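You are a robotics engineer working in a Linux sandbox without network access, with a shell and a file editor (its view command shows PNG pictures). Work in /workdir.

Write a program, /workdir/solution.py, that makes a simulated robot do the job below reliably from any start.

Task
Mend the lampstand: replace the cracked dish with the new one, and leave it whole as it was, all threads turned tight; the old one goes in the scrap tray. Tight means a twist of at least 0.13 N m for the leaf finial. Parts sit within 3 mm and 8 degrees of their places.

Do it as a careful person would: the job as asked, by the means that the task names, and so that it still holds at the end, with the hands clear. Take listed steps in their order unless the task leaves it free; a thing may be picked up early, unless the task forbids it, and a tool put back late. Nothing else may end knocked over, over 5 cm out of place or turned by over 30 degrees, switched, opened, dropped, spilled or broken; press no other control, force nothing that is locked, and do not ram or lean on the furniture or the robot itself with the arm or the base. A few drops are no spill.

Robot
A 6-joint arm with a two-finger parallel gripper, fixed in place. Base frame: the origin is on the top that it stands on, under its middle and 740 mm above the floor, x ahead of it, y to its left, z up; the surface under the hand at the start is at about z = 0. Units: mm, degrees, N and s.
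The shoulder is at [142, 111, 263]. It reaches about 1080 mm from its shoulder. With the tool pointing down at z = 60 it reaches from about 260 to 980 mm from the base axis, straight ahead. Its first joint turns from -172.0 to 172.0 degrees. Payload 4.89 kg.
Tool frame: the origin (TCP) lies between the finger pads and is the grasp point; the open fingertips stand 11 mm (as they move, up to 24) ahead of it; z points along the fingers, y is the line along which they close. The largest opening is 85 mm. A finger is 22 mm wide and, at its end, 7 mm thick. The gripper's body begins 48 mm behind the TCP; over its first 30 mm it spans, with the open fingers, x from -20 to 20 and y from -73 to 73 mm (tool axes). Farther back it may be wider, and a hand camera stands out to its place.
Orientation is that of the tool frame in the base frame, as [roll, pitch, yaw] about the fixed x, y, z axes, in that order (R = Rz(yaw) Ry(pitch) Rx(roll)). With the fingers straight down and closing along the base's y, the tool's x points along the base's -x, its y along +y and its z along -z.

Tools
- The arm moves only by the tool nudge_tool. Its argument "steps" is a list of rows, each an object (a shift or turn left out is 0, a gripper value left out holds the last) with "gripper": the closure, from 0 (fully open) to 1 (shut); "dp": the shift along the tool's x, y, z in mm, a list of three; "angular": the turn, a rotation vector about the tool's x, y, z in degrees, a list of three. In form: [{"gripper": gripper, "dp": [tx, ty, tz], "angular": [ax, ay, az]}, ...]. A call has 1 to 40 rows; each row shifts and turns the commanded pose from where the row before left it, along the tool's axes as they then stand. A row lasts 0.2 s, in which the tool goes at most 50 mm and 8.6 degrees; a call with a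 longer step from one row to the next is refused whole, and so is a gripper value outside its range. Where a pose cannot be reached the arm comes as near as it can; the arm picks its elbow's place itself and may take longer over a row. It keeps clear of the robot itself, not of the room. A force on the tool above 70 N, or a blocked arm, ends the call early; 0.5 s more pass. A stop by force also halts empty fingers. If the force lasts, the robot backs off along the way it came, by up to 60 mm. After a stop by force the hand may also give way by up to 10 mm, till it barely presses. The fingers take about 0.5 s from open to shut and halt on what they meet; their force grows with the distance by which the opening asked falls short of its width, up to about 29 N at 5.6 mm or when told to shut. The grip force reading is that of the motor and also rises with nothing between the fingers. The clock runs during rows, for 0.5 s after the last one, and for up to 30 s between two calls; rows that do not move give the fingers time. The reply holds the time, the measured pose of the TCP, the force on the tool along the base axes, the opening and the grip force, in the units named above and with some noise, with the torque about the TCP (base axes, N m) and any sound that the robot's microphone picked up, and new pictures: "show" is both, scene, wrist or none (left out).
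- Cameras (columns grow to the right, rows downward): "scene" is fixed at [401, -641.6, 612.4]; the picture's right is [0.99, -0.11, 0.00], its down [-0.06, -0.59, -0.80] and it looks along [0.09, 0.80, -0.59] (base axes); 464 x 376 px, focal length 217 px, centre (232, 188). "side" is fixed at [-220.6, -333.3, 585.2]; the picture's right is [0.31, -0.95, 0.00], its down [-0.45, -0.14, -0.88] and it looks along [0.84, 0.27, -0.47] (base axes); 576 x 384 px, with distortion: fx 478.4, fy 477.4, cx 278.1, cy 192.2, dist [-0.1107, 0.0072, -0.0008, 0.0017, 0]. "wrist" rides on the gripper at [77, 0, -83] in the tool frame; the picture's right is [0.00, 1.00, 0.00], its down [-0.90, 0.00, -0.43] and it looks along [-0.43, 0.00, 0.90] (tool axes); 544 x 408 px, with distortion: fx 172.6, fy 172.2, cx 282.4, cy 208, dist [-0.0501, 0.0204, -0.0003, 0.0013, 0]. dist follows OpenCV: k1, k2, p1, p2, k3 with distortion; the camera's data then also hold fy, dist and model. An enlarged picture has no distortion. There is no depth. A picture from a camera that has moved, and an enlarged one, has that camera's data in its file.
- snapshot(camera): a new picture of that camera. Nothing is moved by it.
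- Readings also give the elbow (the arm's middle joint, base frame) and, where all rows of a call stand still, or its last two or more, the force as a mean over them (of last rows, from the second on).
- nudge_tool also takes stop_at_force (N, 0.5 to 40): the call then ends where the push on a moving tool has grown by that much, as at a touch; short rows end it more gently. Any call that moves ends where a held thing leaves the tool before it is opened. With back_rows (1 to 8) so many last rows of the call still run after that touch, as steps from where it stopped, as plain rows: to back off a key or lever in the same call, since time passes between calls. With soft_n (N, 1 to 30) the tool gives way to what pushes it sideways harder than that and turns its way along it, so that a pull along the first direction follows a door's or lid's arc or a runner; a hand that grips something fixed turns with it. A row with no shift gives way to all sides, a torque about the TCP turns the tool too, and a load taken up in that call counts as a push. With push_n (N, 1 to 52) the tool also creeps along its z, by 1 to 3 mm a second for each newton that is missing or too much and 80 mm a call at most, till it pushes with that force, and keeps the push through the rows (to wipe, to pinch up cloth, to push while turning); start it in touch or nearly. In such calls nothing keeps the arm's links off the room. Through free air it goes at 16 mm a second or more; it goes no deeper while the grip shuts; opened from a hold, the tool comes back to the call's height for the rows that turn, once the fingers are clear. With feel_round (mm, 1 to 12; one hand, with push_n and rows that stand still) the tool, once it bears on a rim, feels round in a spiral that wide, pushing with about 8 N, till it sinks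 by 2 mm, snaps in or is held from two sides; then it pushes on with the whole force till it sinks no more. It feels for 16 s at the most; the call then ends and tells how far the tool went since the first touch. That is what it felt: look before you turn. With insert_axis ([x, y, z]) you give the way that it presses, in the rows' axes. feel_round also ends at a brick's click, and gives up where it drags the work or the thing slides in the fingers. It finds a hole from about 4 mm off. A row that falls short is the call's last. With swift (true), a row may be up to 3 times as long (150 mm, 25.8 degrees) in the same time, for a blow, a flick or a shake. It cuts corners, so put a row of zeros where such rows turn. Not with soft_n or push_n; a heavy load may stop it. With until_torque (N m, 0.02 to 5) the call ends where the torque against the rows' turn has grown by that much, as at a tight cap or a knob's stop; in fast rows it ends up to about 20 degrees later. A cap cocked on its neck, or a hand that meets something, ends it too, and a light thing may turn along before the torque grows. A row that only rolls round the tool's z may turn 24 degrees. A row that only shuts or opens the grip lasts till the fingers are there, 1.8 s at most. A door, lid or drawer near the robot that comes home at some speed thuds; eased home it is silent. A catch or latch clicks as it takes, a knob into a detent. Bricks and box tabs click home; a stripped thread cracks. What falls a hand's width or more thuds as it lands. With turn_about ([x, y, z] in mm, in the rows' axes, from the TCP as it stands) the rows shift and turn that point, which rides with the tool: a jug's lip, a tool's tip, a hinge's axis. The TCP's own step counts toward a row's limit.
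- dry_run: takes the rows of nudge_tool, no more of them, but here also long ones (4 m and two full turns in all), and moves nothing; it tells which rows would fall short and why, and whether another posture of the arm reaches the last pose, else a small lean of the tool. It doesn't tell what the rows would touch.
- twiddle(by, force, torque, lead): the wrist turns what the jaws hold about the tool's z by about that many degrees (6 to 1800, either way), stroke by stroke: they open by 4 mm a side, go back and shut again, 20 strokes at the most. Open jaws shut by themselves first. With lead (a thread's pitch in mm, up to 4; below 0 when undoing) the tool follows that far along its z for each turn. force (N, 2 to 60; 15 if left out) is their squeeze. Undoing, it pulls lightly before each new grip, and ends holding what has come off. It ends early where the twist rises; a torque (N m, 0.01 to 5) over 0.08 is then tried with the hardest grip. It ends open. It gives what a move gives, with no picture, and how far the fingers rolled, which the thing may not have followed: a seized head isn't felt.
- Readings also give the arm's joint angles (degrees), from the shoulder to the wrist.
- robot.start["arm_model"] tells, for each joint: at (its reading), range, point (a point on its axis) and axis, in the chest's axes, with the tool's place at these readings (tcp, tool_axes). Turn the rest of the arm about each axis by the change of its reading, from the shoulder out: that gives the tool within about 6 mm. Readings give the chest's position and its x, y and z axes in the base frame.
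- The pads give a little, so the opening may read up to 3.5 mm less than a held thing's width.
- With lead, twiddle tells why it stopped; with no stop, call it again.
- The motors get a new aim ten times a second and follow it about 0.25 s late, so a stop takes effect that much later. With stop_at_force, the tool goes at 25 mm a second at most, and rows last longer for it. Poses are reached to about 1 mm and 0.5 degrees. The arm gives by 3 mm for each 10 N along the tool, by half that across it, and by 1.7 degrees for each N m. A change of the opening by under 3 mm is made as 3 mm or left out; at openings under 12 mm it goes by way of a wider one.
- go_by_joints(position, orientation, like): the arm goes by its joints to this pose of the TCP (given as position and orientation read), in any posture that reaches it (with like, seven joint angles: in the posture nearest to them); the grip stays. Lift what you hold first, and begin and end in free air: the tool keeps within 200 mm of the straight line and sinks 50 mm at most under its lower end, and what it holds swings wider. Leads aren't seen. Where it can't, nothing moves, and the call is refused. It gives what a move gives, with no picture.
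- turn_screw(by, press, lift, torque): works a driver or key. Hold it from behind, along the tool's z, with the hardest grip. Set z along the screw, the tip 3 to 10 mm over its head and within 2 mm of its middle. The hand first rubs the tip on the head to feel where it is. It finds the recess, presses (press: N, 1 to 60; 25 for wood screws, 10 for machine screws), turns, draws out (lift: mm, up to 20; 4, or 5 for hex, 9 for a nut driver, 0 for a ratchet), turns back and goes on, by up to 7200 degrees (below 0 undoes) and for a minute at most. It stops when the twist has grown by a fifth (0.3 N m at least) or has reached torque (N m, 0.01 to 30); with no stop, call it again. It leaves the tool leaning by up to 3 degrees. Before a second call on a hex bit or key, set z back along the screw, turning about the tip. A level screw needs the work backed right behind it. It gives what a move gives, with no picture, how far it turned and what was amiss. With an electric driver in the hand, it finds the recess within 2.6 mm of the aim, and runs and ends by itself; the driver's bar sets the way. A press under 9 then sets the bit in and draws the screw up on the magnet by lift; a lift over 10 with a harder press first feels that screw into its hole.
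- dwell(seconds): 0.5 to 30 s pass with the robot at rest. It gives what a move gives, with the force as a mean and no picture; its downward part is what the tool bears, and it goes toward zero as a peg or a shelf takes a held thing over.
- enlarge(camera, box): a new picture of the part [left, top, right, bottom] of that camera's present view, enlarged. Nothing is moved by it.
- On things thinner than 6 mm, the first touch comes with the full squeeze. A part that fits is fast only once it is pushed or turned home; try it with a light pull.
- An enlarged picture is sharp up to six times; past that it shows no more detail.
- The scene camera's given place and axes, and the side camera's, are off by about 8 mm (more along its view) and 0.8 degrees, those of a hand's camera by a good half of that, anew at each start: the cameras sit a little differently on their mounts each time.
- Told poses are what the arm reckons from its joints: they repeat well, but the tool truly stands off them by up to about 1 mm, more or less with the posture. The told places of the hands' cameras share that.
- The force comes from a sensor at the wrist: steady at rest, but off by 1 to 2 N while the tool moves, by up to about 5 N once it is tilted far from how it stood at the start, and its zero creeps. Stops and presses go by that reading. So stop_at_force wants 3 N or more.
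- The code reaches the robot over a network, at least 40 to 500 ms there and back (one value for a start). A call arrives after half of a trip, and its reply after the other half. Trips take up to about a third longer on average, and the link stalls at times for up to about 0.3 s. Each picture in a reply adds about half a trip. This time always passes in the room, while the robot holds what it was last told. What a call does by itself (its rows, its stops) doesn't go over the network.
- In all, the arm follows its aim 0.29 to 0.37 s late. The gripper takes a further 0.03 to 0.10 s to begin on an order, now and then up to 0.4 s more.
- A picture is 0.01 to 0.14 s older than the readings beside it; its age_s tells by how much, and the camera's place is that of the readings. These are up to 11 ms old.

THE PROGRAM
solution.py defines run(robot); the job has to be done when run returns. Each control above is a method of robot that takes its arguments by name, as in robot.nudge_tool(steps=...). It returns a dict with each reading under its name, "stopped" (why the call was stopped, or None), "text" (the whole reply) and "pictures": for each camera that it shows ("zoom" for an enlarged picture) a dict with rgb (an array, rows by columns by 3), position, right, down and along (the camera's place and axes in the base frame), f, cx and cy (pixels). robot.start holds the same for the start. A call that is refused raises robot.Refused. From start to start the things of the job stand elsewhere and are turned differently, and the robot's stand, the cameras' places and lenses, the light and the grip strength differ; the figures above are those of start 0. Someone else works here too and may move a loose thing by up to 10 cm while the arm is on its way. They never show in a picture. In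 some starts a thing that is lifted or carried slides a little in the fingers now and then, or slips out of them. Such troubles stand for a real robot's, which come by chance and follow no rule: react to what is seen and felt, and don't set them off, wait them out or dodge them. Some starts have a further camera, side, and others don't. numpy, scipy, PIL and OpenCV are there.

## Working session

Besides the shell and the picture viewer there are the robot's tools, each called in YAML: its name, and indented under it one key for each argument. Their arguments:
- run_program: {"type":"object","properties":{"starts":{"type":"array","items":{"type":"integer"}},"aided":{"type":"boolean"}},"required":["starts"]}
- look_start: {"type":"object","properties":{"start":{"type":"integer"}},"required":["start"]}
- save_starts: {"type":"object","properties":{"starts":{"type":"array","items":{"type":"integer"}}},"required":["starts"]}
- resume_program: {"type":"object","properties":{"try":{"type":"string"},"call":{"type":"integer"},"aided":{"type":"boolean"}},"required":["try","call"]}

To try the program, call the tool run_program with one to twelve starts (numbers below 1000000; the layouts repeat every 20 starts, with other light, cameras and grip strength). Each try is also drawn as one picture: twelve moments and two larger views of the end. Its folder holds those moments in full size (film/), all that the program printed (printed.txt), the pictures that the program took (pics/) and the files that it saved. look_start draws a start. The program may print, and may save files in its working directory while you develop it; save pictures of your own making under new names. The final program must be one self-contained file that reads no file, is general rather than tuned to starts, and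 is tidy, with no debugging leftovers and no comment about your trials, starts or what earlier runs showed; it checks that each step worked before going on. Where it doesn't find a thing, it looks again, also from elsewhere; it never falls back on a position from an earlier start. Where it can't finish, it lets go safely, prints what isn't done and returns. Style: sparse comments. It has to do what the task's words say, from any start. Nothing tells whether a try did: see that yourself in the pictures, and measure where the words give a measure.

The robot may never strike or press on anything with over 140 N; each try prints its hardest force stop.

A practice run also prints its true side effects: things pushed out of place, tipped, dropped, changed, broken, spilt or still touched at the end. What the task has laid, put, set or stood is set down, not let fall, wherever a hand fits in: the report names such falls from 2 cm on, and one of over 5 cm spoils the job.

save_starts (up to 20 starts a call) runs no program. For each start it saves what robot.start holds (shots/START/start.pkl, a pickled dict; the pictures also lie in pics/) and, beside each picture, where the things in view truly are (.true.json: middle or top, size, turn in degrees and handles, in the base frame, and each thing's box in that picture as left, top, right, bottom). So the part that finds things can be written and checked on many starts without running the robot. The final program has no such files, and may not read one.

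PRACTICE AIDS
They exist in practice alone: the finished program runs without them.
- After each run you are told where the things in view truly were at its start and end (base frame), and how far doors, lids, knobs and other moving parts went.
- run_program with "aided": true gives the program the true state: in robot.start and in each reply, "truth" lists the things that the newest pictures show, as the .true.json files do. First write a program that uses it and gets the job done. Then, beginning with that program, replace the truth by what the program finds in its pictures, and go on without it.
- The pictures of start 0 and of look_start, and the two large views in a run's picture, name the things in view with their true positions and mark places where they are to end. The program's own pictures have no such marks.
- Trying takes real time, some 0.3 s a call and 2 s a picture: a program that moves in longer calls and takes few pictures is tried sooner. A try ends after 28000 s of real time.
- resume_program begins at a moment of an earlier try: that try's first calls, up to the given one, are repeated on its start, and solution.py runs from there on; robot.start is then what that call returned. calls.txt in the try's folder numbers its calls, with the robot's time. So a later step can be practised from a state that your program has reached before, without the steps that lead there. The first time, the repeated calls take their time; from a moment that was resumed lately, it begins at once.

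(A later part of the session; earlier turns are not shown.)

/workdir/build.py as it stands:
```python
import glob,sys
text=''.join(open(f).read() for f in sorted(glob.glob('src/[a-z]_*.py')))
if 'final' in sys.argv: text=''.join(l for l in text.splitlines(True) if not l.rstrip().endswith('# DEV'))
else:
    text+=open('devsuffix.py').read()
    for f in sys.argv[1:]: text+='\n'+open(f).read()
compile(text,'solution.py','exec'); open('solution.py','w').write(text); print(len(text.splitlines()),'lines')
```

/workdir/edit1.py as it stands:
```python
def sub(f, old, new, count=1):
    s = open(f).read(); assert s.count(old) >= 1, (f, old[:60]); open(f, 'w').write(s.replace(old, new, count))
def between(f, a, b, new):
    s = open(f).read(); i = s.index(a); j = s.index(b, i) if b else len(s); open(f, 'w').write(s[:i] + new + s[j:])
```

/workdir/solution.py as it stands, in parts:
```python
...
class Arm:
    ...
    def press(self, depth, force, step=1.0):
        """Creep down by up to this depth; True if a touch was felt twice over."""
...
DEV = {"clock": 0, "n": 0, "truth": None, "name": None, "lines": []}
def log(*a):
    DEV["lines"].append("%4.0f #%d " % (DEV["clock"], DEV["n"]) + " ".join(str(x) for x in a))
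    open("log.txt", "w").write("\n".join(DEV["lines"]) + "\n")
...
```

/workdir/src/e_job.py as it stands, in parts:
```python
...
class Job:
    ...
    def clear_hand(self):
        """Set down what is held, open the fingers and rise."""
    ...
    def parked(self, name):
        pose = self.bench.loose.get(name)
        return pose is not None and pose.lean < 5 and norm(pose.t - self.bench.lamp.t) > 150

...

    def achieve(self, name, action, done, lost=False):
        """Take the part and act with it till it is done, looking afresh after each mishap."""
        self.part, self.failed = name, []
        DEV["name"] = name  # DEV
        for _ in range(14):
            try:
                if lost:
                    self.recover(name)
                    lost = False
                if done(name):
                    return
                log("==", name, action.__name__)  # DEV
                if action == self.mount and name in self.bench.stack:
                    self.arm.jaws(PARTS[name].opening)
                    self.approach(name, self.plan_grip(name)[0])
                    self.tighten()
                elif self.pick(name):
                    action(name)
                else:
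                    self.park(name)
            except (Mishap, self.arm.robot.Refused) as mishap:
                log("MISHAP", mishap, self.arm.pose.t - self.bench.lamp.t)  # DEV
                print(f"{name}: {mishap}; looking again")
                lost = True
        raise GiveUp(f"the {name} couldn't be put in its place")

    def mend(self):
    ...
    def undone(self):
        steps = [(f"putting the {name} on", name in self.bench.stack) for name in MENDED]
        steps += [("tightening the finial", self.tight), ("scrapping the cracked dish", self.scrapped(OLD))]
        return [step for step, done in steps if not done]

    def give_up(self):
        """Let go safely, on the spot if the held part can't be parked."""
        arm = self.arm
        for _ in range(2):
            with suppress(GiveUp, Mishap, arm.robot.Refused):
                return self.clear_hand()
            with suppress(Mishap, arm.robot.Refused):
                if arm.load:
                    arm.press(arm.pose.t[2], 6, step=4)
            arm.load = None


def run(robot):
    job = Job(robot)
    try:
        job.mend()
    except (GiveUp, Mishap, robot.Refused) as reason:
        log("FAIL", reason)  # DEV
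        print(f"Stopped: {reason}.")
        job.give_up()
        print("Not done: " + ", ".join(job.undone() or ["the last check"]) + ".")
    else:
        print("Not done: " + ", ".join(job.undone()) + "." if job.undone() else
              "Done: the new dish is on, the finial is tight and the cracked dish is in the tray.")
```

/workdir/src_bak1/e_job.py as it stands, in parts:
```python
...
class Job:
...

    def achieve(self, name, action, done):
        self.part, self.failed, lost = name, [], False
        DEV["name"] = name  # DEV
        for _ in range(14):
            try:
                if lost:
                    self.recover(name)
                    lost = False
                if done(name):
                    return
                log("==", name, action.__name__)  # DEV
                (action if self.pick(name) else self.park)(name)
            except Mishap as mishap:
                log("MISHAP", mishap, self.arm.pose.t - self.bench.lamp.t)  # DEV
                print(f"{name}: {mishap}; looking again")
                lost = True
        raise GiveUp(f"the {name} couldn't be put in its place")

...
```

```bash
cd /workdir && python - <<'E'
exec(open('edit1.py').read())
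J='src/e_job.py'
between(J,"    def give_up(self):",None,'''    def give_up(self):
        """Let go safely, on the spot if the held part can't be parked."""
        arm = self.arm
        for _ in range(2):
            with suppress(Exception):
                return self.clear_hand()
            with suppress(Exception):
                if arm.load:
                    arm.press(arm.pose.t[2], 6, step=4)
            arm.load = None


def run(robot):
    job = Job(robot)
    try:
        job.mend()
        left = job.undone()
    except Exception as reason:
        log("FAIL", reason, __import__("traceback").format_exc()[-600:])  # DEV
        print(f"Stopped: {reason}")
        job.give_up()
        left = job.undone() or ["the last check"]
    if left:
        print("Not done: " + ", ".join(left))
    else:
        print("Done: the new dish is on, the finial is tight and the cracked dish is in the tray")
''')
sub(J,"def achieve(self, name, action, done, lost=False):","def achieve(self, name, action, done):")
sub(J,"        self.part, self.failed = name, []\n","        self.part, self.failed, lost = name, [], False\n")
E
python build.py final; awk 'length>120{print FILENAME":"FNR": "$0}' solution.py; python -m pyflakes solution.py 2>&1 | head; python - <<'E'
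import re,collections
s=open('/workdir/solution.py').read()
names=set(re.findall(r'def (\w+)',s))|set(re.findall(r'^([A-Z_]+)\b',s,re.M))|set(re.findall(r'self\.(\w+)',s))
print([n for n in names if len(re.findall(r'\b'+n+r'\b',s))<2])
E
grep -n "#" solution.py | cut -c1-150
```

```text
1519 lines
solution.py:272:         return wood, ndimage.binary_fill_holes(ndimage.binary_closing(brass, iterations=2)), (red < -0.08) & (yellow < 0)
solution.py:596:         rise = np.arccos(np.clip((FOREARM ** 2 + self.stretch ** 2 - UPPER_ARM ** 2) / (2 * FOREARM * self.stretch), -1, 1))
solution.py:628:         rows += [shift] * (count - 1) + [dict(shift, angular=Rotation.from_matrix(step.R).as_rotvec(degrees=True).tolist())]
solution.py:894:         for turn, tilt, aside in ((45, 0, 105), (45, 0, -20), (135, 25, 0), (-45, 25, 0), (-135, 0, -20), (-135, 0, 105)):
python3.13: No module named pyflakes
['__matmul__', '__call__']
18:GRIP_DEPTH = 18.0  # how far ahead of the TCP the pads bear on a part
103:# ---------------------------------------------------------------- the parts
200:    seat: float  # height of its underside on the lamp
201:    hold: float  # height of the grip above its underside
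202:    tilt: float  # of the hand, so that the rod passes beside the palm
205:    waists: list  # lower end, upper end and width of the round pieces to take it by when it has fallen
242:# ---------------------------------------------------------------- seeing
544:# ---------------------------------------------------------------- the arm and its room
635:    ROAM = 290.0  # farther than this from the line between base and lamp, it may be a wall
643:        self.finial = upright(UP * PARTS[FINIAL].seat)  # relative to the lamp
719:        self.load = None  # the held part's shape and its pose in the tool frame
829:# ---------------------------------------------------------------- finding things
831:FOUND = 0.48  # the agreement from which a fit is believed
1046:# ---------------------------------------------------------------- the job
1048:TIGHT, TIGHTEST = 0.2, 0.3  # N m: well over the 0.13 asked, and too little to turn the lamp
1049:STEEPEST = 62.0  # the most that the hand leans
1050:WINDUP = 24.0  # degrees past whole turns from where the thread takes to where it is tight
```

```bash
cd /workdir && ls && wc -l src/*.py solution.py && awk 'length>120 {print FILENAME": "FNR": "$0}' src/*.py && cat build.py edit1.py
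```

```text
aided.py
base.py
build.py
dev.py
devsuffix.py
edit1.py
exp1.py
inject.py
inject2.py
mkres.py
mont.py
mounts.pkl
pics
pk.py
rect.py
rep.py
res.py
runs
shots
show.py
solution.py
src
src_bak1
start0
t1.py
t2.py
t3.py
t4.py
t5.py
v
   100 src/a_head.py
   139 src/b_shapes.py
   302 src/c_view.py
   290 src/d_arm.py
   718 src/e_job.py
  1519 solution.py
  3068 total
src/c_view.py: 33:         return wood, ndimage.binary_fill_holes(ndimage.binary_closing(brass, iterations=2)), (red < -0.08) & (yellow < 0)
src/d_arm.py: 55:         rise = np.arccos(np.clip((FOREARM ** 2 + self.stretch ** 2 - UPPER_ARM ** 2) / (2 * FOREARM * self.stretch), -1, 1))
src/d_arm.py: 87:         rows += [shift] * (count - 1) + [dict(shift, angular=Rotation.from_matrix(step.R).as_rotvec(degrees=True).tolist())]
src/e_job.py: 25:             if costs.min() > 1500: log("STAND", inward, round(min(costs.min(), 1e6)), turns[costs.argmin()], point - self.bench.lamp.t)  # DEV
src/e_job.py: 69:         for turn, tilt, aside in ((45, 0, 105), (45, 0, -20), (135, 25, 0), (-45, 25, 0), (-135, 0, -20), (-135, 0, 105)):
src/e_job.py: 145:         log("load", round(score, 2), pose.t - expected.t, Rotation.from_matrix(pose.R @ expected.R.T).as_rotvec(degrees=True), off(DEV["name"], arm.pose @ pose))  # DEV
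src/e_job.py: 218:         log("examine", name, round(score, 2), pose(shape.middle) - bench.lamp.t, "lean %.0f" % pose.lean, off(name, pose))  # DEV
src/e_job.py: 328:         log("rescue", round(found[index][0]), "of", len(found), "lean %.0f" % (180 - (pose @ found[index][1]).lean), "to part %.0f" % (180 - found[index][1].lean), found[index][1](UP * 18), found[index][2])  # DEV
src/e_job.py: 561:             log("stroke", free, round(self.bench.finial.t[2], 1), round(self.bench.finial.yaw), arm.force, arm.twist)  # DEV
import glob,sys
text=''.join(open(f).read() for f in sorted(glob.glob('src/[a-z]_*.py')))
if 'final' in sys.argv: text=''.join(l for l in text.splitlines(True) if not l.rstrip().endswith('# DEV'))
else:
    text+=open('devsuffix.py').read()
    for f in sys.argv[1:]: text+='\n'+open(f).read()
compile(text,'solution.py','exec'); open('solution.py','w').write(text); print(len(text.splitlines()),'lines')
def sub(f, old, new, count=1):
    s = open(f).read(); assert s.count(old) >= 1, (f, old[:60]); open(f, 'w').write(s.replace(old, new, count))
def between(f, a, b, new):
    s = open(f).read(); i = s.index(a); j = s.index(b, i) if b else len(s); open(f, 'w').write(s[:i] + new + s[j:])
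```

```bash
cd /workdir && cat src/a_head.py src/b_shapes.py src/c_view.py
```

```text
"""Mend the lampstand: take it apart, swap the cracked dish and screw it together again.

Parts are found by matching their edges in the hand camera, whose mount is first
calibrated on the lamp. Units are mm, degrees and N; frames are the robot's base frame.
"""
from contextlib import suppress
from dataclasses import dataclass
from functools import lru_cache
from itertools import product

import cv2
import numpy as np
from scipy import ndimage
from scipy.optimize import least_squares
from scipy.spatial.transform import Rotation

UP = np.array([0.0, 0.0, 1.0])
GRIP_DEPTH = 18.0  # how far ahead of the TCP the pads bear on a part


class Mishap(Exception):
    """A step went wrong in a way that a new look and another try may mend."""


class GiveUp(Exception):
    """The job can't be finished."""


def vec(*values):
    return np.array(values, float)


def norm(v):
    return np.linalg.norm(v, axis=-1)


def spin(rotvec):
    return Rotation.from_rotvec(rotvec, degrees=True).as_matrix()


def toward(a, b):
    """The least turn that takes one unit vector to another."""
    axis = np.cross(a, b)
    return axis * np.degrees(np.arctan2(norm(axis), a @ b)) / max(norm(axis), 1e-9)


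def heading(angle):
    return vec(np.cos(np.radians(angle)), np.sin(np.radians(angle)), 0)


def bearing(v):
    return np.degrees(np.arctan2(v[1], v[0]))


def wrap(angle, period=360.0):
    return (angle + period / 2) % period - period / 2


def flat(p, z=0.0):
    return vec(p[0], p[1], z)


def grid(half, step):
    line = np.arange(-np.ceil(half / step), np.ceil(half / step) + 1) * step
    x, y = np.meshgrid(line, line)
    return np.stack([x.ravel(), y.ravel(), np.zeros(x.size)], 1)


@dataclass
class Pose:
    R: np.ndarray
    t: np.ndarray

    def __call__(self, points):
        return points @ self.R.T + self.t

    def __matmul__(self, other):
        return Pose(self.R @ other.R, self(other.t))

    def inverse(self):
        return Pose(self.R.T, -self.R.T @ self.t)

    def shifted(self, by):
        return Pose(self.R, self.t + by)

    def turned(self, angle, about):
        """Turned about the vertical through a point."""
        return upright(about, angle) @ self.shifted(-about)

    @property
    def lean(self):
        return np.degrees(np.arccos(np.clip(self.R[2, 2], -1, 1)))

    @property
    def yaw(self):
        return bearing(self.R[:, 0])


def upright(t, yaw=0.0):
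    return Pose(spin(UP * yaw), np.array(t, float))


# ---------------------------------------------------------------- the parts

class Shape:
    """Turned pieces (radius, height outlines) on one axis, with an optional flat leaf."""
    CELL, MARGIN = 0.25, 30.0

    def __init__(self, pieces, leaf=None):
        self.pieces = [np.array(p, float) for p in pieces]
        self.leaf = None if leaf is None else np.array(leaf, float)
        corners = np.vstack(self.pieces + ([] if leaf is None else [self.leaf]))
        self.radius, self.height = corners.max(0)
        self.middle = UP * (corners[:, 1].min() + self.height) / 2
        self.size = np.hypot(self.radius, self.height - self.middle[2])
        ring = np.array([heading(a) for a in range(0, 360, 15)])
        self.hulls = [np.vstack([r * ring + z * UP for r, z in piece[i:i + 2]])
                      for piece in self.pieces for i in range(len(piece) - 1)]
        if leaf is not None:
            self.hulls.append(np.array([(s * x, y, z) for x, z in leaf for s in (-1, 1)
                                        for y in (-LEAF_HALF, LEAF_HALF)]))
        self.skin = np.unique(np.vstack(self.hulls).round(2), axis=0)
        self.turned = self._distances(self.pieces)
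        self.blade = None if leaf is None else self._distances([self.leaf])

    def _distances(self, outlines):
        size = (vec(self.height + 2 * self.MARGIN, self.radius + self.MARGIN) / self.CELL).astype(int)
        solid = np.zeros(size, np.uint8)
        for outline in outlines:
            cv2.fillPoly(solid, [np.round((outline + (0, self.MARGIN)) / self.CELL).astype(np.int32)], 1)
        return self.CELL * (ndimage.distance_transform_edt(1 - solid) - ndimage.distance_transform_edt(solid))

    def _lookup(self, table, r, z):
        row, col = ((z + self.MARGIN) / self.CELL + 0.5).astype(int), (r / self.CELL + 0.5).astype(int)
        near_row, near_col = row.clip(0, table.shape[0] - 1), col.clip(0, table.shape[1] - 1)
        return table[near_row, near_col] + 0.9 * self.CELL * np.maximum(abs(row - near_row), col - near_col)

    def distance(self, P):
        x, y, z = P[..., 0], P[..., 1], P[..., 2]
        d = self._lookup(self.turned, np.hypot(x, y), z)
        if self.leaf is not None:
            d = np.minimum(d, np.maximum(self._lookup(self.blade, abs(x), z), abs(y) - LEAF_HALF))
        return d

    def resting(self, axes, place):
        """The pose with these axes in which the shape lies on a level surface, its middle over the place."""
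        return Pose(axes, place - flat(axes @ self.middle, (self.skin @ axes[2]).min()))

    def edges(self, eye, spacing):
        """Points and tangents of the creases and silhouettes for an eye in the shape's frame."""
        out = []
        rho, phi = max(np.hypot(eye[0], eye[1]), 1e-6), np.arctan2(eye[1], eye[0])

        def line(a, b):
            n = max(1, int(round(norm(b - a) / spacing)))
            out.append((a + np.outer((np.arange(n) + 0.5) / n, b - a), np.tile((b - a) / norm(b - a), (n, 1))))

        for piece in self.pieces:
            along = np.diff(piece, axis=0)
            along /= norm(along)[:, None]
            normal = np.stack([along[:, 1], -along[:, 0]], 1)
            for i, (nr, nz) in enumerate(normal):
                (r, z), (r1, z1) = piece[i], piece[i + 1]
                if abs(nr) > 1e-6 and abs(c := (nr * r + nz * (z - eye[2])) / (nr * rho)) < 1:
                    for a in (phi + np.arccos(c), phi - np.arccos(c)):
                        line(vec(r * np.cos(a), r * np.sin(a), z), vec(r1 * np.cos(a), r1 * np.sin(a), z1))
                if i == 0 or r < 1:
                    continue
                a = np.linspace(0, 2 * np.pi, max(16, int(2 * np.pi * r / spacing)), endpoint=False)
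                if along[i] @ along[i - 1] > np.cos(np.radians(38)):
                    facing = np.outer(rho * np.cos(a - phi) - r, normal[i - 1:i + 1, 0]) \
                        + (eye[2] - z) * normal[i - 1:i + 1, 1]
                    a = a[facing[:, 0] * facing[:, 1] < 0]
                out.append((np.stack([r * np.cos(a), r * np.sin(a), z + 0 * a], 1),
                            np.stack([-np.sin(a), np.cos(a), 0 * a], 1)))
        if self.leaf is not None:
            for (x, z), (x1, z1) in zip(self.leaf[1:-1], self.leaf[2:]):
                for sx in (-1, 1):
                    for y in (-LEAF_HALF, LEAF_HALF):
                        line(vec(sx * x, y, z), vec(sx * x1, y, z1))
            line(vec(0, -LEAF_HALF, self.height), vec(0, LEAF_HALF, self.height))
        return np.vstack([p for p, _ in out]), np.vstack([t for _, t in out])


class Fingers:
    """The fingers as boxes in the tool frame, for what they hide from the hand camera."""
    middle, size = vec(0, 0, -10), 70.0

    def __init__(self, gap):
        self.boxes = [(vec(0, gap / 2 + 7, 5), vec(12, 7.5, 20)), (vec(0, gap / 2 + 19, -40), vec(19, 16, 30))]

    def distance(self, P):
        folded = np.stack([P[..., 0], abs(P[..., 1]), P[..., 2]], -1)
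        return np.min([(abs(folded - centre) - half).max(-1) for centre, half in self.boxes], 0)


@dataclass
class Part:
    shape: Shape
    seat: float  # height of its underside on the lamp
    hold: float  # height of the grip above its underside
    tilt: float  # of the hand, so that the rod passes beside the palm
    width: float
    opening: float
    waists: list  # lower end, upper end and width of the round pieces to take it by when it has fallen


LEAF_HALF = 3.0
LEAF = [(0, 20.5), (5.4, 20.5), (10, 23), (13.4, 27), (15, 33), (13.9, 37), (0, 58)]
COLLAR = [(3, 8), (3, 0), (13, 0), (13, 12.5), (7, 16.5), (6, 20.5), (0, 20.5)]
DISH = [(3.6, 0), (30, 0), (44, 2.5), (53, 8.3), (58, 15), (53.8, 15), (49.9, 10.2), (42, 5.5), (30, 3),
        (14, 2.5), (11, 5), (12.5, 24), (3.6, 24), (3.6, 0)]
WICK = [(3.6, 0), (21.7, 0), (30.2, 3.1), (36, 11.2), (33.3, 11.3), (30, 7), (26, 4.3), (21, 3), (14, 2.5),
        (11, 5.3), (12.5, 20), (3.6, 20), (3.6, 0)]
STEM = [(3.7, 0), (12.7, 0), (15, 1), (15, 3.5), (10, 7.5), (17.8, 20.2), (18, 28.2), (11, 35.3), (10, 39.4),
        (15, 41.4), (15, 44), (3.7, 44), (3.7, 0)]
FOOT = [(0, 0), (75, 0), (75, 4), (72, 5.5), (63, 6.5), (60, 11.7), (41.5, 23.7), (21, 33.5), (12.2, 40.8),
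        (17.8, 45.4), (10.8, 51.4), (17, 62.7), (17, 66.6), (10, 74.5), (16, 78.6), (16, 82), (0, 82)]
ROD = [(0, 82), (3, 82), (3, 177.6), (1.9, 179), (0, 179)]
ROD_TOP = 179.0
ROD_TIP = Shape([[(0, 169.5), (3, 169.5)] + ROD[2:]])

FINIAL, WICK_DISH, VASE, OLD, NEW = "leaf finial", "small wick dish", "vase stem", "cracked dish", "new dish"
MENDED = (NEW, VASE, WICK_DISH, FINIAL)
PARTS = {
    FINIAL: Part(Shape([COLLAR], LEAF), seat=170, hold=32, tilt=0, width=6, opening=46, waists=[(1, 12.5, 26)]),
    WICK_DISH: Part(Shape([WICK]), seat=150, hold=13, tilt=0, width=23, opening=35, waists=[(7, 20, 24), (9, 11, 72)]),
    VASE: Part(Shape([STEM]), seat=106, hold=22, tilt=0, width=35, opening=52, waists=[(20, 28, 36)]),
    OLD: Part(Shape([DISH]), seat=82, hold=18.5, tilt=-27, width=23, opening=38, waists=[(9, 24, 24)]),
}
PARTS[NEW] = PARTS[OLD]
TRAY_SIDE, TRAY_FLOOR, TRAY_WALL = 160.0, 4.0, 18.0


@lru_cache(None)
def lamp_shape(stack):
    """The lamp with these parts on its rod; the finial, which turns, is a body of its own."""
    pieces = [PARTS[name].shape.pieces[0] + (0, PARTS[name].seat) for name in stack if name != FINIAL]
    return Shape([FOOT] + pieces + ([] if FINIAL in stack else [ROD]))


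# ---------------------------------------------------------------- seeing

class View:
    """A picture with its camera; `mount` corrects the told place (mm) and axes (degrees)."""

    def __init__(self, picture, mount=np.zeros(6)):
        self.rgb = picture["rgb"]
        self.told = Pose(np.array([picture[k] for k in ("right", "down", "along")], float).T,
                         np.array(picture["position"], float))
        self.focal = vec(picture["f"], picture.get("fy", picture["f"]))
        self.centre = vec(picture["cx"], picture["cy"]) - 0.5
        self.dist = picture.get("dist")
        self.mount(mount)
        smooth = cv2.GaussianBlur(np.log(self.rgb.astype(np.float32) + 25), (0, 0), 1.0)
        gx, gy = (cv2.Scharr(smooth, cv2.CV_32F, *d) / 32 for d in ((1, 0), (0, 1)))
        self.tensor = np.stack([(gx * gx - gy * gy).sum(2), 2 * (gx * gy).sum(2), (gx * gx + gy * gy).sum(2)], 2)
        self.floor = 4 * float(np.median(self.tensor[..., 2])) + 1e-4
        self.fields = {}
        self.wood, self.brass, self.blue = self._colours()

    def _colours(self):
        level = np.log(cv2.GaussianBlur(self.rgb.astype(np.float32), (0, 0), 1.0) + 8)
        red, yellow = level[..., 0] - level[..., 1], level[..., 1] - level[..., 2]
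        red0, yellow0 = 0.3, 0.39
        for tolerance in (0.16, 0.1):
            near = (abs(red - red0) < tolerance) & (abs(yellow - yellow0) < tolerance)
            if near.mean() > 0.08:
                red0, yellow0 = np.median(red[near]), np.median(yellow[near])
        wood = (abs(red - red0) < 0.13) & (abs(yellow - yellow0) < 0.15)
        brass = (yellow > yellow0 + 0.2) & (red < red0 + 0.6 * (yellow - yellow0))
        return wood, ndimage.binary_fill_holes(ndimage.binary_closing(brass, iterations=2)), (red < -0.08) & (yellow < 0)

    def mount(self, mount):
        self.pose = self.told @ Pose(spin(mount[3:]), mount[:3])

    def pixels(self, P):
        q = (P - self.pose.t) @ self.pose.R
        x, y = (q[..., i] / np.maximum(q[..., 2], 1.0) for i in (0, 1))
        if self.dist is not None:
            k1, k2, p1, p2, k3 = self.dist
            r2 = np.minimum(x * x + y * y, 5.0)
            gain = 1 + r2 * (k1 + r2 * (k2 + r2 * k3))
            x, y = x * gain + 2 * p1 * x * y + p2 * (r2 + 2 * x * x), y * gain + p1 * (r2 + 2 * y * y) + 2 * p2 * x * y
        return np.stack([x, y], -1) * self.focal + self.centre

    def scale(self, point):
        return self.focal[0] / max((point - self.pose.t) @ self.pose.R[:, 2], 30.0)

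    def sample(self, image, uv):
        """The image's nearest pixels, and whether each lies in the picture."""
        u, v = (np.round(uv[..., i]).astype(int) for i in (0, 1))
        uc, vc = np.clip(u, 0, image.shape[1] - 1), np.clip(v, 0, image.shape[0] - 1)
        return image[vc, uc], (u == uc) & (v == vc)

    def on_plane(self, uv, z):
        k = np.array([[self.focal[0], 0, self.centre[0]], [0, self.focal[1], self.centre[1]], [0, 0, 1]])
        xy = cv2.undistortPoints(np.array(uv, float).reshape(-1, 1, 2), k, self.dist)[:, 0]
        rays = np.c_[xy, np.ones(len(xy))] @ self.pose.R.T
        return self.pose.t + rays * ((z - self.pose.t[2]) / np.minimum(rays[:, 2:], -1e-3))

    def silhouette(self, shape, pose):
        mask = np.zeros(self.wood.shape, np.uint8)
        for hull in shape.hulls:
            corners = np.round(self.pixels(pose(hull)).clip(-5000, 5000)).astype(np.int32)
            cv2.fillConvexPoly(mask, cv2.convexHull(corners), 1)
        return mask > 0

    def field(self, blur):
        """Edge directions as doubled angles, near unit length on any clear edge."""
        blur = max(0.5, round(blur * 2) / 2)
        if blur not in self.fields:
            t = cv2.GaussianBlur(self.tensor, (0, 0), blur)
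            self.fields[blur] = t[..., :2] / (t[..., 2:] + self.floor)
        return self.fields[blur]

    def outline(self, shape, pose, others=(), spacing=2.0):
        """The shape's visible edge points and their normals in the picture."""
        P, T = shape.edges(pose.inverse()(self.pose.t), spacing)
        P, T = pose(P), T @ pose.R.T
        for body, at in [(shape, pose), *others]:
            local = at.inverse()(P)
            rays = at.inverse()(self.pose.t) - local
            rays /= norm(rays)[:, None]
            nearest = ((body.middle - local) * rays).sum(1)
            near = norm(np.cross(body.middle - local, rays)) < body.size + 1
            steps = np.maximum(nearest[near] - body.size, 0.7)[:, None] + np.arange(0, 2 * body.size, 1.5)
            seen = ~near
            seen[near] = body.distance(local[near, None] + steps[..., None] * rays[near, None]).min(1) > -0.55
            P, T = P[seen], T[seen]
        along = self.pixels(P + 0.05 * T) - self.pixels(P - 0.05 * T)
        keep = norm(along) > 0.03 * self.scale(pose.t)
        return P[keep], (along[:, ::-1] * (1, -1))[keep] / norm(along[keep])[:, None]

    def agreement(self, P, normals, shifts, slack):
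        """For each shift of the points, how well the picture's edges run along them (up to 1)."""
        if len(P) < 8:
            return np.zeros(len(shifts))
        field = self.field(slack * self.scale(P.mean(0)))
        doubled = np.stack([normals[:, 0] ** 2 - normals[:, 1] ** 2, 2 * normals[:, 0] * normals[:, 1]], 1)
        values, seen = self.sample(field, self.pixels(P + shifts[:, None]))
        return ((values * doubled).sum(2) * seen).sum(1) / np.maximum(seen.sum(1), 0.7 * len(P))

    def match(self, P, normals, reach):
        """The nearest clear edge within `reach` mm of each point: its pixel and a weight."""
        span = max(2.0, reach * self.scale(P.mean(0)))
        steps = np.arange(-span - 0.5, span + 0.75, 0.5)
        uv = self.pixels(P)
        line = (uv[:, None] + steps[:, None] * normals[:, None]).astype(np.float32)
        t = cv2.remap(self.tensor, line[..., 0], line[..., 1], cv2.INTER_LINEAR)
        nx, ny = normals[:, :1], normals[:, 1:]
        across = t[..., 0] * (nx * nx - ny * ny) + t[..., 1] * 2 * nx * ny
        mid = across[:, 1:-1]
        clear = (mid / (t[:, 1:-1, 2] + self.floor)).clip(0) * ((mid >= across[:, :-2]) & (mid > across[:, 2:]))
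        best = (clear ** 2 * mid.clip(0) ** 0.25 * np.exp(-(steps[1:-1] / span) ** 2)).argmax(1)
        rows = np.arange(len(P))
        a, b, c = (across[rows, best + i] for i in range(3))
        offset = steps[best + 1] + 0.25 * ((a - c) / np.minimum(a - 2 * b + c, -1e-9)).clip(-1, 1)
        weight = clear[rows, best] * (clear[rows, best] > 0.3) * self.sample(self.wood, uv)[1]
        return uv + offset[:, None] * normals, weight


def moved(pose, about, x):
    turn, pivot = spin(x[3:6]), pose(about)
    return Pose(turn @ pose.R, pivot + turn @ (pose.t - pivot) + x[:3])


def refine(views, shape, pose, spread, others=(), reaches=(2.5, 1.5, 0.9), mount=None):
    """Fit the pose to the edges; `spread` is the doubt in x, y, z and the three turns (0 is fixed).

    Given a guess of the camera's mount error, that is fitted too and returned with the pose.
    """
    spread = np.r_[spread, np.zeros(6) if mount is None else (6, 6, 6, 0.5, 0.5, 0.5)]
    free = spread > 0
    x = np.r_[np.zeros(6), np.zeros(6) if mount is None else mount]

    def place(values):
        x[free] = values
        if mount is not None:
            for view in views:
                view.mount(x[6:])
        return moved(pose, shape.middle, x)

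    for reach in reaches:
        now, found = place(x[free]), []
        for view in views:
            P, normals = view.outline(shape, now, others)
            if len(P) >= 8:
                target, weight = view.match(P, normals, reach)
                found.append((view, now.inverse()(P), normals, target, weight / view.scale(P.mean(0))))

        def misfit(values):
            at = place(values)
            parts = [w * ((view.pixels(at(P)) - target) * n).sum(1) for view, P, n, target, w in found]
            return np.concatenate([np.arcsinh(3 * r / reach) for r in parts] + [1.5 * values / spread[free]])

        place(least_squares(misfit, x[free], loss="cauchy", max_nfev=12).x)
    return place(x[free]) if mount is None else (place(x[free]), x[6:])


def agreement(views, shape, pose, others, shifts, slack, spacing=2.0):
    """The views' agreement with each shift of the pose, weighted by how much of the shape each one sees."""
    outlines = [view.outline(shape, pose, others, spacing) for view in views]
    return np.average([view.agreement(*outline, shifts, slack) for view, outline in zip(views, outlines)], 0,
                      [len(P) + 1 for P, _ in outlines])


def quality(views, shape, pose, others=()):
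    return float(agreement(views, shape, pose, others, np.zeros((1, 3)), 0.25)[0])


def slide(views, shape, pose, half, step, others=()):
    """The best level shift of the pose within `half` mm, and its agreement."""
    shifts = grid(half, step)
    total = agreement(views, shape, pose, others, shifts, 0.55 * step, spacing=max(2.0, step, shape.size / 18))
    return pose.shifted(shifts[total.argmax()]), float(total.max())


def locate(views, shape, pose, others=(), half=12):
    """The shape's pose at the same height and lean near the given one, and its agreement."""
    pose = slide(views, shape, pose, half, 1.5, others)[0]
    pose = refine(views, shape, pose, (2, 2, 0, 0, 0, 0 if shape.leaf is None and pose.lean < 5 else 4), others)
    return pose, quality(views, shape, pose, others)


def calibrate(views, shape, pose):
    """The camera's mount error and the shape's pose, from pictures taken all round it."""
    seen = []
    for view in views:
        alone = slide([view], shape, pose, 24, 2.0)[0]
        alone = refine([view], shape, alone, (4, 4, 8, 0, 0, 0), reaches=(4, 3, 2, 1.2))
        P = view.outline(shape, alone, spacing=8.0)[0]
        seen.append((view, alone.inverse()(P), view.pixels(P)))

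    def misfit(x):
        for view in views:
            view.mount(x[3:])
        errors = [(view.pixels(pose.shifted(x[:3])(P)) - uv).ravel() / 4 for view, P, uv in seen]
        return np.concatenate(errors + [x / (50, 50, 1, 6, 6, 6, 0.5, 0.5, 0.5)])

    x = least_squares(misfit, np.zeros(9), loss="soft_l1").x
    return refine(views, shape, pose.shifted(x[:3]), (3, 3, 1, 0, 0, 0), reaches=(2.5, 1.5, 1, 0.8), mount=x[3:])


def candidates(view, shape, count=3):
    """Likely places of an upright brass shape anywhere within reach, with their agreement."""
    places = grid(1000, 8)
    places = places[(norm(places) > 250) & (norm(places) < 1000)]
    inside = shape.skin[::max(1, len(shape.skin) // 40)] * (0.8, 0.8, 1)
    for points in (shape.middle[None], inside):
        brass, seen = view.sample(view.brass, view.pixels(places[:, None] + points))
        cover = (brass & seen).mean(1)
        places, cover = places[cover > 0.6], cover[cover > 0.6]
    found = []
    while len(places) and len(found) < 25:
        start = places[cover.argmax()]
        pose, score = slide([view], shape, upright(start), 24, 3.0)
        found.append((score, pose))
        far = abs(places - start).max(1) > 24
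        places, cover = places[far], cover[far]
    best = []
    for score, pose in sorted(found, key=lambda f: -f[0]):
        if all(norm(pose.t - other.t) > 50 for _, other in best):
            best.append((score, pose))
    return best[:count]


def see_lamp(views, shape):
    """The rough pose of the lamp, wherever it stands."""
    found = [candidate for view in views for candidate in candidates(view, shape)]
    votes = [sum(score ** 2 for score, other in found if norm(other.t - pose.t) < 45) for _, pose in found]
    return found[np.argmax(votes)][1] if found and max(votes) > 0.13 else None


def strays(view, bodies):
    """Patches on the table that none of the bodies explains: their places and areas."""
    known = np.zeros_like(view.brass)
    for shape, pose in bodies:
        known |= ndimage.binary_dilation(view.silhouette(shape, pose), iterations=int(4 * view.scale(pose.t)) + 2)
    plain = view.wood | ndimage.binary_dilation(view.blue, iterations=3)
    labels = ndimage.label(ndimage.binary_opening(plain, iterations=2) | known)[0]
    table = labels == np.bincount(labels[labels > 0], minlength=1).argmax()
    found = []
    for mask in (ndimage.binary_fill_holes(table) & ~plain, view.brass):
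        labels, count = ndimage.label(ndimage.binary_opening(mask & ~known))
        for label in range(1, count + 1):
            hull = cv2.convexHull(np.argwhere(labels.T == label).astype(np.int32))
            patch = cv2.fillConvexPoly(np.zeros(labels.shape, np.uint8), hull, 1)
            around = (cv2.dilate(patch, np.ones((17, 17))) > cv2.dilate(patch, np.ones((7, 7)))) & ~known
            place = view.on_plane(np.argwhere(patch).mean(0)[::-1], 12.0)[0]
            if around.any() and table[around].mean() > 0.5 and norm(place) < 1050:
                found.append((flat(place), patch.sum() / view.scale(place) ** 2))
    return found


def see_tray(view):
    """The pose of the blue square tray, if all of its outline is in the picture."""
    labels, count = ndimage.label(ndimage.binary_closing(view.blue, iterations=2))
    for label in range(1, count + 1):
        v, u = np.nonzero(labels == label)
        if len(u) < 150:
            continue
        points = view.on_plane(np.c_[u, v], 0.6 * TRAY_WALL)[:, :2].astype(np.float32)
        centre, sides, angle = cv2.minAreaRect(points)
        if abs(vec(*sides) - TRAY_SIDE - 4).max() < 14 and norm(vec(*centre)) < 1050:
            return upright(flat(centre), angle)
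    return None


def see_fallen(views, shape, places, half, others):
    """The best pose of a shape that rests any way up near one of the places, and its agreement."""
    fits = []
    for lean in range(0, 181, 15):
        tries = []
        for yaw in np.linspace(0, 360, max(1, int(22 * np.sin(np.radians(lean)))), endpoint=False):
            for roll in (0,) if shape.leaf is None else (0, 60, 120) if lean % 180 else range(0, 180, 15):
                axes = spin(UP * yaw) @ spin(vec(lean, 0, 0)) @ spin(UP * roll)
                tries += [slide(views, shape, shape.resting(axes, place), half, 2.5, others) for place in places]
        for pose, _ in sorted(tries, key=lambda t: -t[1])[:2]:
            pose = refine(views, shape, pose, (3, 3, 3, 10, 10, 10), others, reaches=(3.5, 2.5, 1.5, 1))
            score = quality(views, shape, pose, others)
            length = sum(len(view.outline(shape, pose, others)[0]) for view in views)
            fits.append(((score - 0.2) * np.sqrt(length), pose, score))
    return max(fits, key=lambda fit: fit[0])[1:]


def see_held(view, shape, expected, gap):
    """The held part's pose and its agreement; `view` and `expected` are in the tool frame."""
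    fingers = [(Fingers(gap), upright(vec(0, 0, 0)))]
    shifts = grid(12, 1.5)[:, [0, 2, 1]]
    pivot = expected.inverse()(vec(0, 0, GRIP_DEPTH))
    tries = []
    for angle in (0, -6, 6, -12, 12, -20, 20):
        pose = moved(expected, pivot, vec(0, 0, 0, 0, angle, 0))
        score = agreement([view], shape, pose, fingers, shifts, 0.8) - 0.004 * (norm(shifts) + abs(angle))
        tries.append((score.max(), pose.shifted(shifts[score.argmax()])))
    starts = [expected] + [pose for _, pose in sorted(tries, key=lambda t: -t[0])[:3]]
    fits = [refine([view], shape, pose, (1, 0.4, 1, 0.5, 1.5, 1), fingers) for pose in starts]
    scores = [quality([view], shape, pose, fingers) for pose in fits]
    best = int(np.argmax(scores + vec(0.04, 0, 0, 0)))
    return fits[best], scores[best]
```

```bash
cd /workdir && cat src/d_arm.py
```

```text
# ---------------------------------------------------------------- the arm and its room

SHOULDER = vec(60, 0, 263)
UPPER_ARM, FOREARM = 425.0, 392.0
ROLL_LIMIT, STRETCH_LIMIT = 168.0, 795.0
HAND_BALLS = np.array([(0, 0, -68, 20), (0, 40, -63, 22), (0, -40, -63, 22), (0, 0, -112, 40), (0, 0, -150, 42),
                       (0, 0, -195, 45), (0, 0, -242, 55), (82, 0, -93, 28), (50, 0, -100, 18), (-55, 0, -105, 25)])


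def hand(yaw, tilt=0.0):
    """Tool axes with the fingers down; a positive tilt lowers the camera."""
    return spin(UP * yaw) @ np.diag([-1.0, 1, -1]) @ spin(vec(0, -tilt, 0))


def fingertip(gap):
    """How far the fingertips stand ahead of the TCP."""
    return 24 - 13 * (gap / 85) ** 2.5


@lru_cache(256)
def hand_balls(gap):
    """Balls (x, y, z, radius) that fill the fingers and the hand, in the tool frame."""
    tip = fingertip(gap)
    finger = np.array([(x, gap / 2 + y, z, r) for x0, y, z, r in
                       ((7.5, 3.5, tip - 3.5, 3.5), (5, 6, tip - 20, 6), (3, 12, -18, 12), (2, 17, -42, 18))
                       for x in (-x0, x0)])
    return np.vstack([finger, finger * (1, -1, 1, 1), HAND_BALLS])


class Posture:
    """How the arm stands at a tool pose."""

    def __init__(self, pose):
        self.pose, x, z = pose, pose.R[:, 0], pose.R[:, 2]
        wrist = pose.t - 242 * z
        out = wrist - SHOULDER
        self.base = bearing(out) - np.degrees(np.arcsin(min(134 / norm(out[:2]), 1)))
        side = heading(self.base + 90)
        back = np.cross(side, z) / norm(np.cross(side, z))
        self.roll = np.degrees(np.arctan2(np.cross(back, x) @ z, back @ x))
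        self.wrist = np.array([wrist + along * back - across * side
                               for along, across in ((50, 0), (100, 0), (100, 63), (100, 127))])
        self.stretch = norm(self.wrist[-1] - SHOULDER)
        self.reachable = (190 < self.stretch < STRETCH_LIMIT and abs(self.roll) < ROLL_LIMIT
                          and norm(out[:2]) > 240 and self.wrist[-1, 2] > 95)
        level = spin(toward(z, -UP)) @ pose.R
        self.swing = level.T @ toward(-UP, z)
        self.yaw = self.base - self.roll + wrap(bearing(level[:, 1]) - 90 - self.base + self.roll)

    def balls(self, gap):
        """Centres and radii of balls that fill the hand, the wrist and the near end of the forearm."""
        inward = (SHOULDER - self.wrist[-1]) / self.stretch
        rise = np.arccos(np.clip((FOREARM ** 2 + self.stretch ** 2 - UPPER_ARM ** 2) / (2 * FOREARM * self.stretch), -1, 1))
        forearm = self.wrist[-1] + np.outer((70, 140, 210), spin(heading(self.base + 90) * np.degrees(rise)) @ inward)
        local = hand_balls(gap)
        return np.vstack([self.pose(local[:, :3]), self.wrist, forearm]), np.r_[local[:, 3], 45, 52, 52, 58, 45, 45, 45]


def drawn_in(pose):
    """The pose, moved toward the base as far as it would overstretch the arm."""
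    for _ in range(4):
        posture = Posture(pose)
        if posture.stretch < STRETCH_LIMIT + 5:
            break
        pose = pose.shifted((STRETCH_LIMIT + 4 - posture.stretch) * heading(posture.base))
    return pose


def path(start, end, step):
    """Poses on a straight line, turning the way round that the last joint allows."""
    a, b = Posture(start), Posture(end)
    turn = abs(b.yaw - a.yaw) + norm(b.swing - a.swing)
    count = int(np.ceil(max(norm(end.t - start.t) / step, turn / 8, 1)))
    poses = [Pose(hand(a.yaw + s * (b.yaw - a.yaw)) @ spin(a.swing + s * (b.swing - a.swing)),
                  start.t + s * (end.t - start.t)) for s in np.linspace(0, 1, count + 1)]
    return [start] + [drawn_in(pose) for pose in poses[1:-1]] + [end]


def rows_through(poses, longest=45.0):
    rows = []
    for a, b in zip(poses, poses[1:]):
        step = a.inverse() @ b
        count = int(norm(step.t) / longest) + 1
        shift = {"dp": (step.t / count).tolist()}
        rows += [shift] * (count - 1) + [dict(shift, angular=Rotation.from_matrix(step.R).as_rotvec(degrees=True).tolist())]
    return rows


class Bench:
    """What is known of the table and the things on it. What isn't seen as table counts as tall."""
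    CELL, HALF, TALL = 5.0, 1100.0, 280.0
    ROAM = 290.0  # farther than this from the line between base and lamp, it may be a wall

    def __init__(self):
        self.cells = grid(self.HALF, self.CELL)
        self.open = np.zeros(len(self.cells), bool)
        self._measure()
        self.lamp = self.tray = None
        self.stack = (OLD, VASE, WICK_DISH, FINIAL)
        self.finial = upright(UP * PARTS[FINIAL].seat)  # relative to the lamp
        self.loose = {}

    def _measure(self):
        side = int(np.sqrt(len(self.cells)))
        free = ndimage.binary_closing(self.open.reshape(side, side), iterations=3)
        self.rooms = self.CELL * ndimage.distance_transform_edt(free)
        if free.any():
            self.rooms -= self.CELL * ndimage.distance_transform_edt(~free)

    def add(self, view):
        wood, seen = view.sample(ndimage.binary_opening(view.wood | view.blue, iterations=2), view.pixels(self.cells))
        self.open |= wood & seen & (norm(self.cells - view.pose.t) < 2.4 * view.pose.t[2])
        self._measure()

    def account(self, pose, radius):
        self.open |= norm(self.cells - flat(pose.t)) < radius
        self._measure()

    def room(self, points):
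        """The distance to the edge of the free table; below 0 outside it."""
        index = np.round((points[..., :2] + self.HALF) / self.CELL).astype(int).clip(0, len(self.rooms) - 1)
        return self.rooms[index[..., 1], index[..., 0]]

    def pose_of(self, name):
        if name not in self.stack:
            return self.loose.get(name)
        return self.lamp @ (self.finial if name == FINIAL else upright(UP * PARTS[name].seat))

    def bodies(self, but=None):
        found = [(PARTS[name].shape, self.pose_of(name)) for name in PARTS
                 if name != but and (name in self.loose or name == FINIAL and name in self.stack)]
        return [(lamp_shape(tuple(name for name in self.stack if name != but)), self.lamp)] + found

    def clearance(self, centres, radii, but=None):
        """For each ball, the distance to the table and the known things."""
        distances = [shape.distance(pose.inverse()(centres)) for shape, pose in self.bodies(but)]
        distances.append(centres[:, 2] - self.lamp.t[2])
        if self.tray is not None:
            inside = abs(self.tray.inverse()(centres)[:, :2]).max(1) - TRAY_SIDE / 2
            distances.append(np.maximum(abs(inside + 2) - 2, centres[:, 2] - TRAY_WALL))
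            distances.append(np.maximum(inside, centres[:, 2] - TRAY_FLOOR))
        return np.min(distances, 0) - radii

    def crowding(self, pose, gap, but=None):
        """A cost for how near the arm comes to things; infinite if it can't take the pose."""
        posture = Posture(pose)
        centres, radii = posture.balls(gap)
        known = self.clearance(centres, radii, but)
        if not posture.reachable or known.min() < 1:
            return np.inf
        room = self.room(centres)
        unknown = np.maximum(room.clip(0), centres[:, 2] - self.TALL) - radii
        afield = norm(centres[:, :2] - np.outer(self._along(centres), self.lamp.t[:2])) - self.ROAM
        walled = np.minimum(afield, 20 - room) + radii
        return float(sum((x.clip(0) ** 2).sum() for x in (25 - known, 40 - unknown, walled))
                     + max(posture.stretch - 700, 0))

    def _along(self, points):
        """How far the points lie on the way from the base to the lamp, from 0 to 1."""
        return (points[:, :2] @ self.lamp.t[:2] / norm(self.lamp.t[:2]) ** 2).clip(0, 1)

    def headroom(self, centres, radii, margin=18.0):
        """How far the balls have to rise to pass over everything below them."""
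        floor = np.where(self.room(centres) < radii + margin, self.TALL, TRAY_WALL)
        for shape, pose in self.bodies():
            skin, middle = pose(shape.skin), pose(shape.middle)
            near = norm((centres - middle)[:, :2]) < norm((skin - middle)[:, :2]).max() + radii + margin
            floor = np.where(near, np.maximum(floor, skin[:, 2].max()), floor)
        return float((floor + margin + radii - centres[:, 2]).max())


class Arm:
    def __init__(self, robot, bench):
        self.robot, self.bench = robot, bench
        self.mount = np.zeros(6)
        self.load = None  # the held part's shape and its pose in the tool frame
        self._read(robot.start)
        self.lens = View(robot.start["pictures"]["wrist"])
        self.camera = self.lens.told = self.pose.inverse() @ self.lens.told

    def _read(self, reply):
        before = self.gap if self.load else 0
        self.pose = Pose(Rotation.from_euler("xyz", reply["orientation"], degrees=True).as_matrix(),
                         vec(*reply["position"]))
        self.force, self.twist = vec(*reply["ft_force"]), reply["torque"][2]
        self.gap, self.stopped = reply["finger_gap"], reply["stopped"] or ""
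        if self.stopped and "changed by" not in self.stopped: log("STOP", self.pose.t, self.stopped[:70])  # DEV
        if "heard" in reply["text"]: log("HEARD", [l for l in reply["text"].split("\n") if "heard" in l])  # DEV
        DEV["clock"] = reply["clock"]  # DEV
        if self.load and (self.gap < before / 2 or "left the tool" in self.stopped):
            self.load = None
            raise Mishap("a part slipped out of the fingers")

    def run(self, rows, **options):
        """Send rows; False if they were stopped."""
        for first in range(0, len(rows), 40):
            self._read(self.robot.nudge_tool(steps=rows[first:first + 40], **options))
            if self.stopped:
                return False
        return True

    def rest(self, rows=3):
        self.run([{}] * rows)

    def jaws(self, gap):
        self.run([{"gripper": max(0.0, 1 - gap / 85)}])

    def go(self, target, step=30.0, touch=None):
        """Move straight to the pose; False if a touch of `touch` N ended the move."""
        done = self.run(rows_through(path(self.pose, target, step)), **({"stop_at_force": touch} if touch else {}))
        if not done and touch:
            return False
        error = target.inverse() @ self.pose
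        if not done or norm(error.t) > 10 or Rotation.from_matrix(error.R).magnitude() > np.radians(5):
            log("SHORT", error.t, self.stopped)  # DEV
            raise Mishap("the arm didn't get where it was sent")
        return True

    def shift(self, by, **options):
        return self.go(self.pose.shifted(by), **options)

    def press(self, depth, force, step=1.0):
        """Creep down by up to this depth; True if a touch was felt twice over."""
        bottom = self.pose.t[2] - depth
        for count in range(4):
            height = self.pose.t[2]
            if self.go(Pose(self.pose.R, flat(self.pose.t, bottom)), step, force):
                return False
            if count and height - self.pose.t[2] < 1.2:
                break
        return True

    def roll(self, angle, step=22.5, **options):
        count = int(np.ceil(abs(angle) / step))
        return self.run([{"angular": [0, 0, angle / count]} for _ in range(count)], **options)

    def settle(self, target):
        for _ in range(6):
            if norm((self.pose.t - target.t)[:2]) < 0.6 and abs(self.pose.t[2] - target.t[2]) < 1.5 \
                    and abs(self.pose.R - target.R).max() < 0.015:
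                return
            self.go(target)

    def can_reach(self, target):
        """Ask the robot whether it gets to the pose by way of free air."""
        ends = [drawn_in(Pose(pose.R, flat(pose.t, 300))) for pose in (self.pose, target)]
        rows = rows_through([self.pose] + path(*ends, 100)[:-1:4] + [ends[1], target], longest=np.inf)
        return "fall short" not in self.robot.dry_run(steps=rows)["text"]

    def travel(self, target):
        """Go up, over and down, no higher than is needed."""
        if not Posture(target).reachable:
            raise Mishap("a place is out of reach")
        height = 0.0
        for pose in path(self.pose, target, 15):
            centres, radii = Posture(pose).balls(self.gap)
            if self.load:
                skin = (pose @ self.load[1])(self.load[0].skin[::3])
                centres, radii = np.vstack([centres, skin]), np.r_[radii, np.zeros(len(skin))]
            height = max(height, pose.t[2] + self.bench.headroom(centres, radii))
        for pose in (self.pose, target):
            if height > pose.t[2] + 2:
                self.go(drawn_in(Pose(pose.R, flat(pose.t, height))))
        self.go(target)

    def fingers(self):
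        return Fingers(self.gap), self.pose

    def _view(self, reply, camera):
        keep(self, reply, camera)  # DEV
        return View(reply["pictures"][camera], self.mount)

    def snapshot(self):
        return self._view(self.robot.snapshot(camera="wrist"), "wrist")

    def zoom(self, point, half):
        """An enlarged picture of what lies within `half` mm of the point."""
        self.lens.mount(self.mount)
        local = self.pose.inverse()(point)
        size, span = vec(*self.lens.rgb.shape[1::-1]), max(half * self.lens.scale(local), 34)
        middle = self.lens.pixels(local).clip(20, size - 20)
        box = np.r_[np.maximum(middle - span, 0), np.minimum(middle + span, size)]
        return self._view(self.robot.enlarge(camera="wrist", box=[int(b) for b in box]), "zoom")

    def station(self, point, distance, yaw, tilt):
        """The tool pose from which the hand camera looks at the point."""
        axes = hand(yaw, tilt)
        return Pose(axes, point - axes @ self.camera(UP * distance))
```

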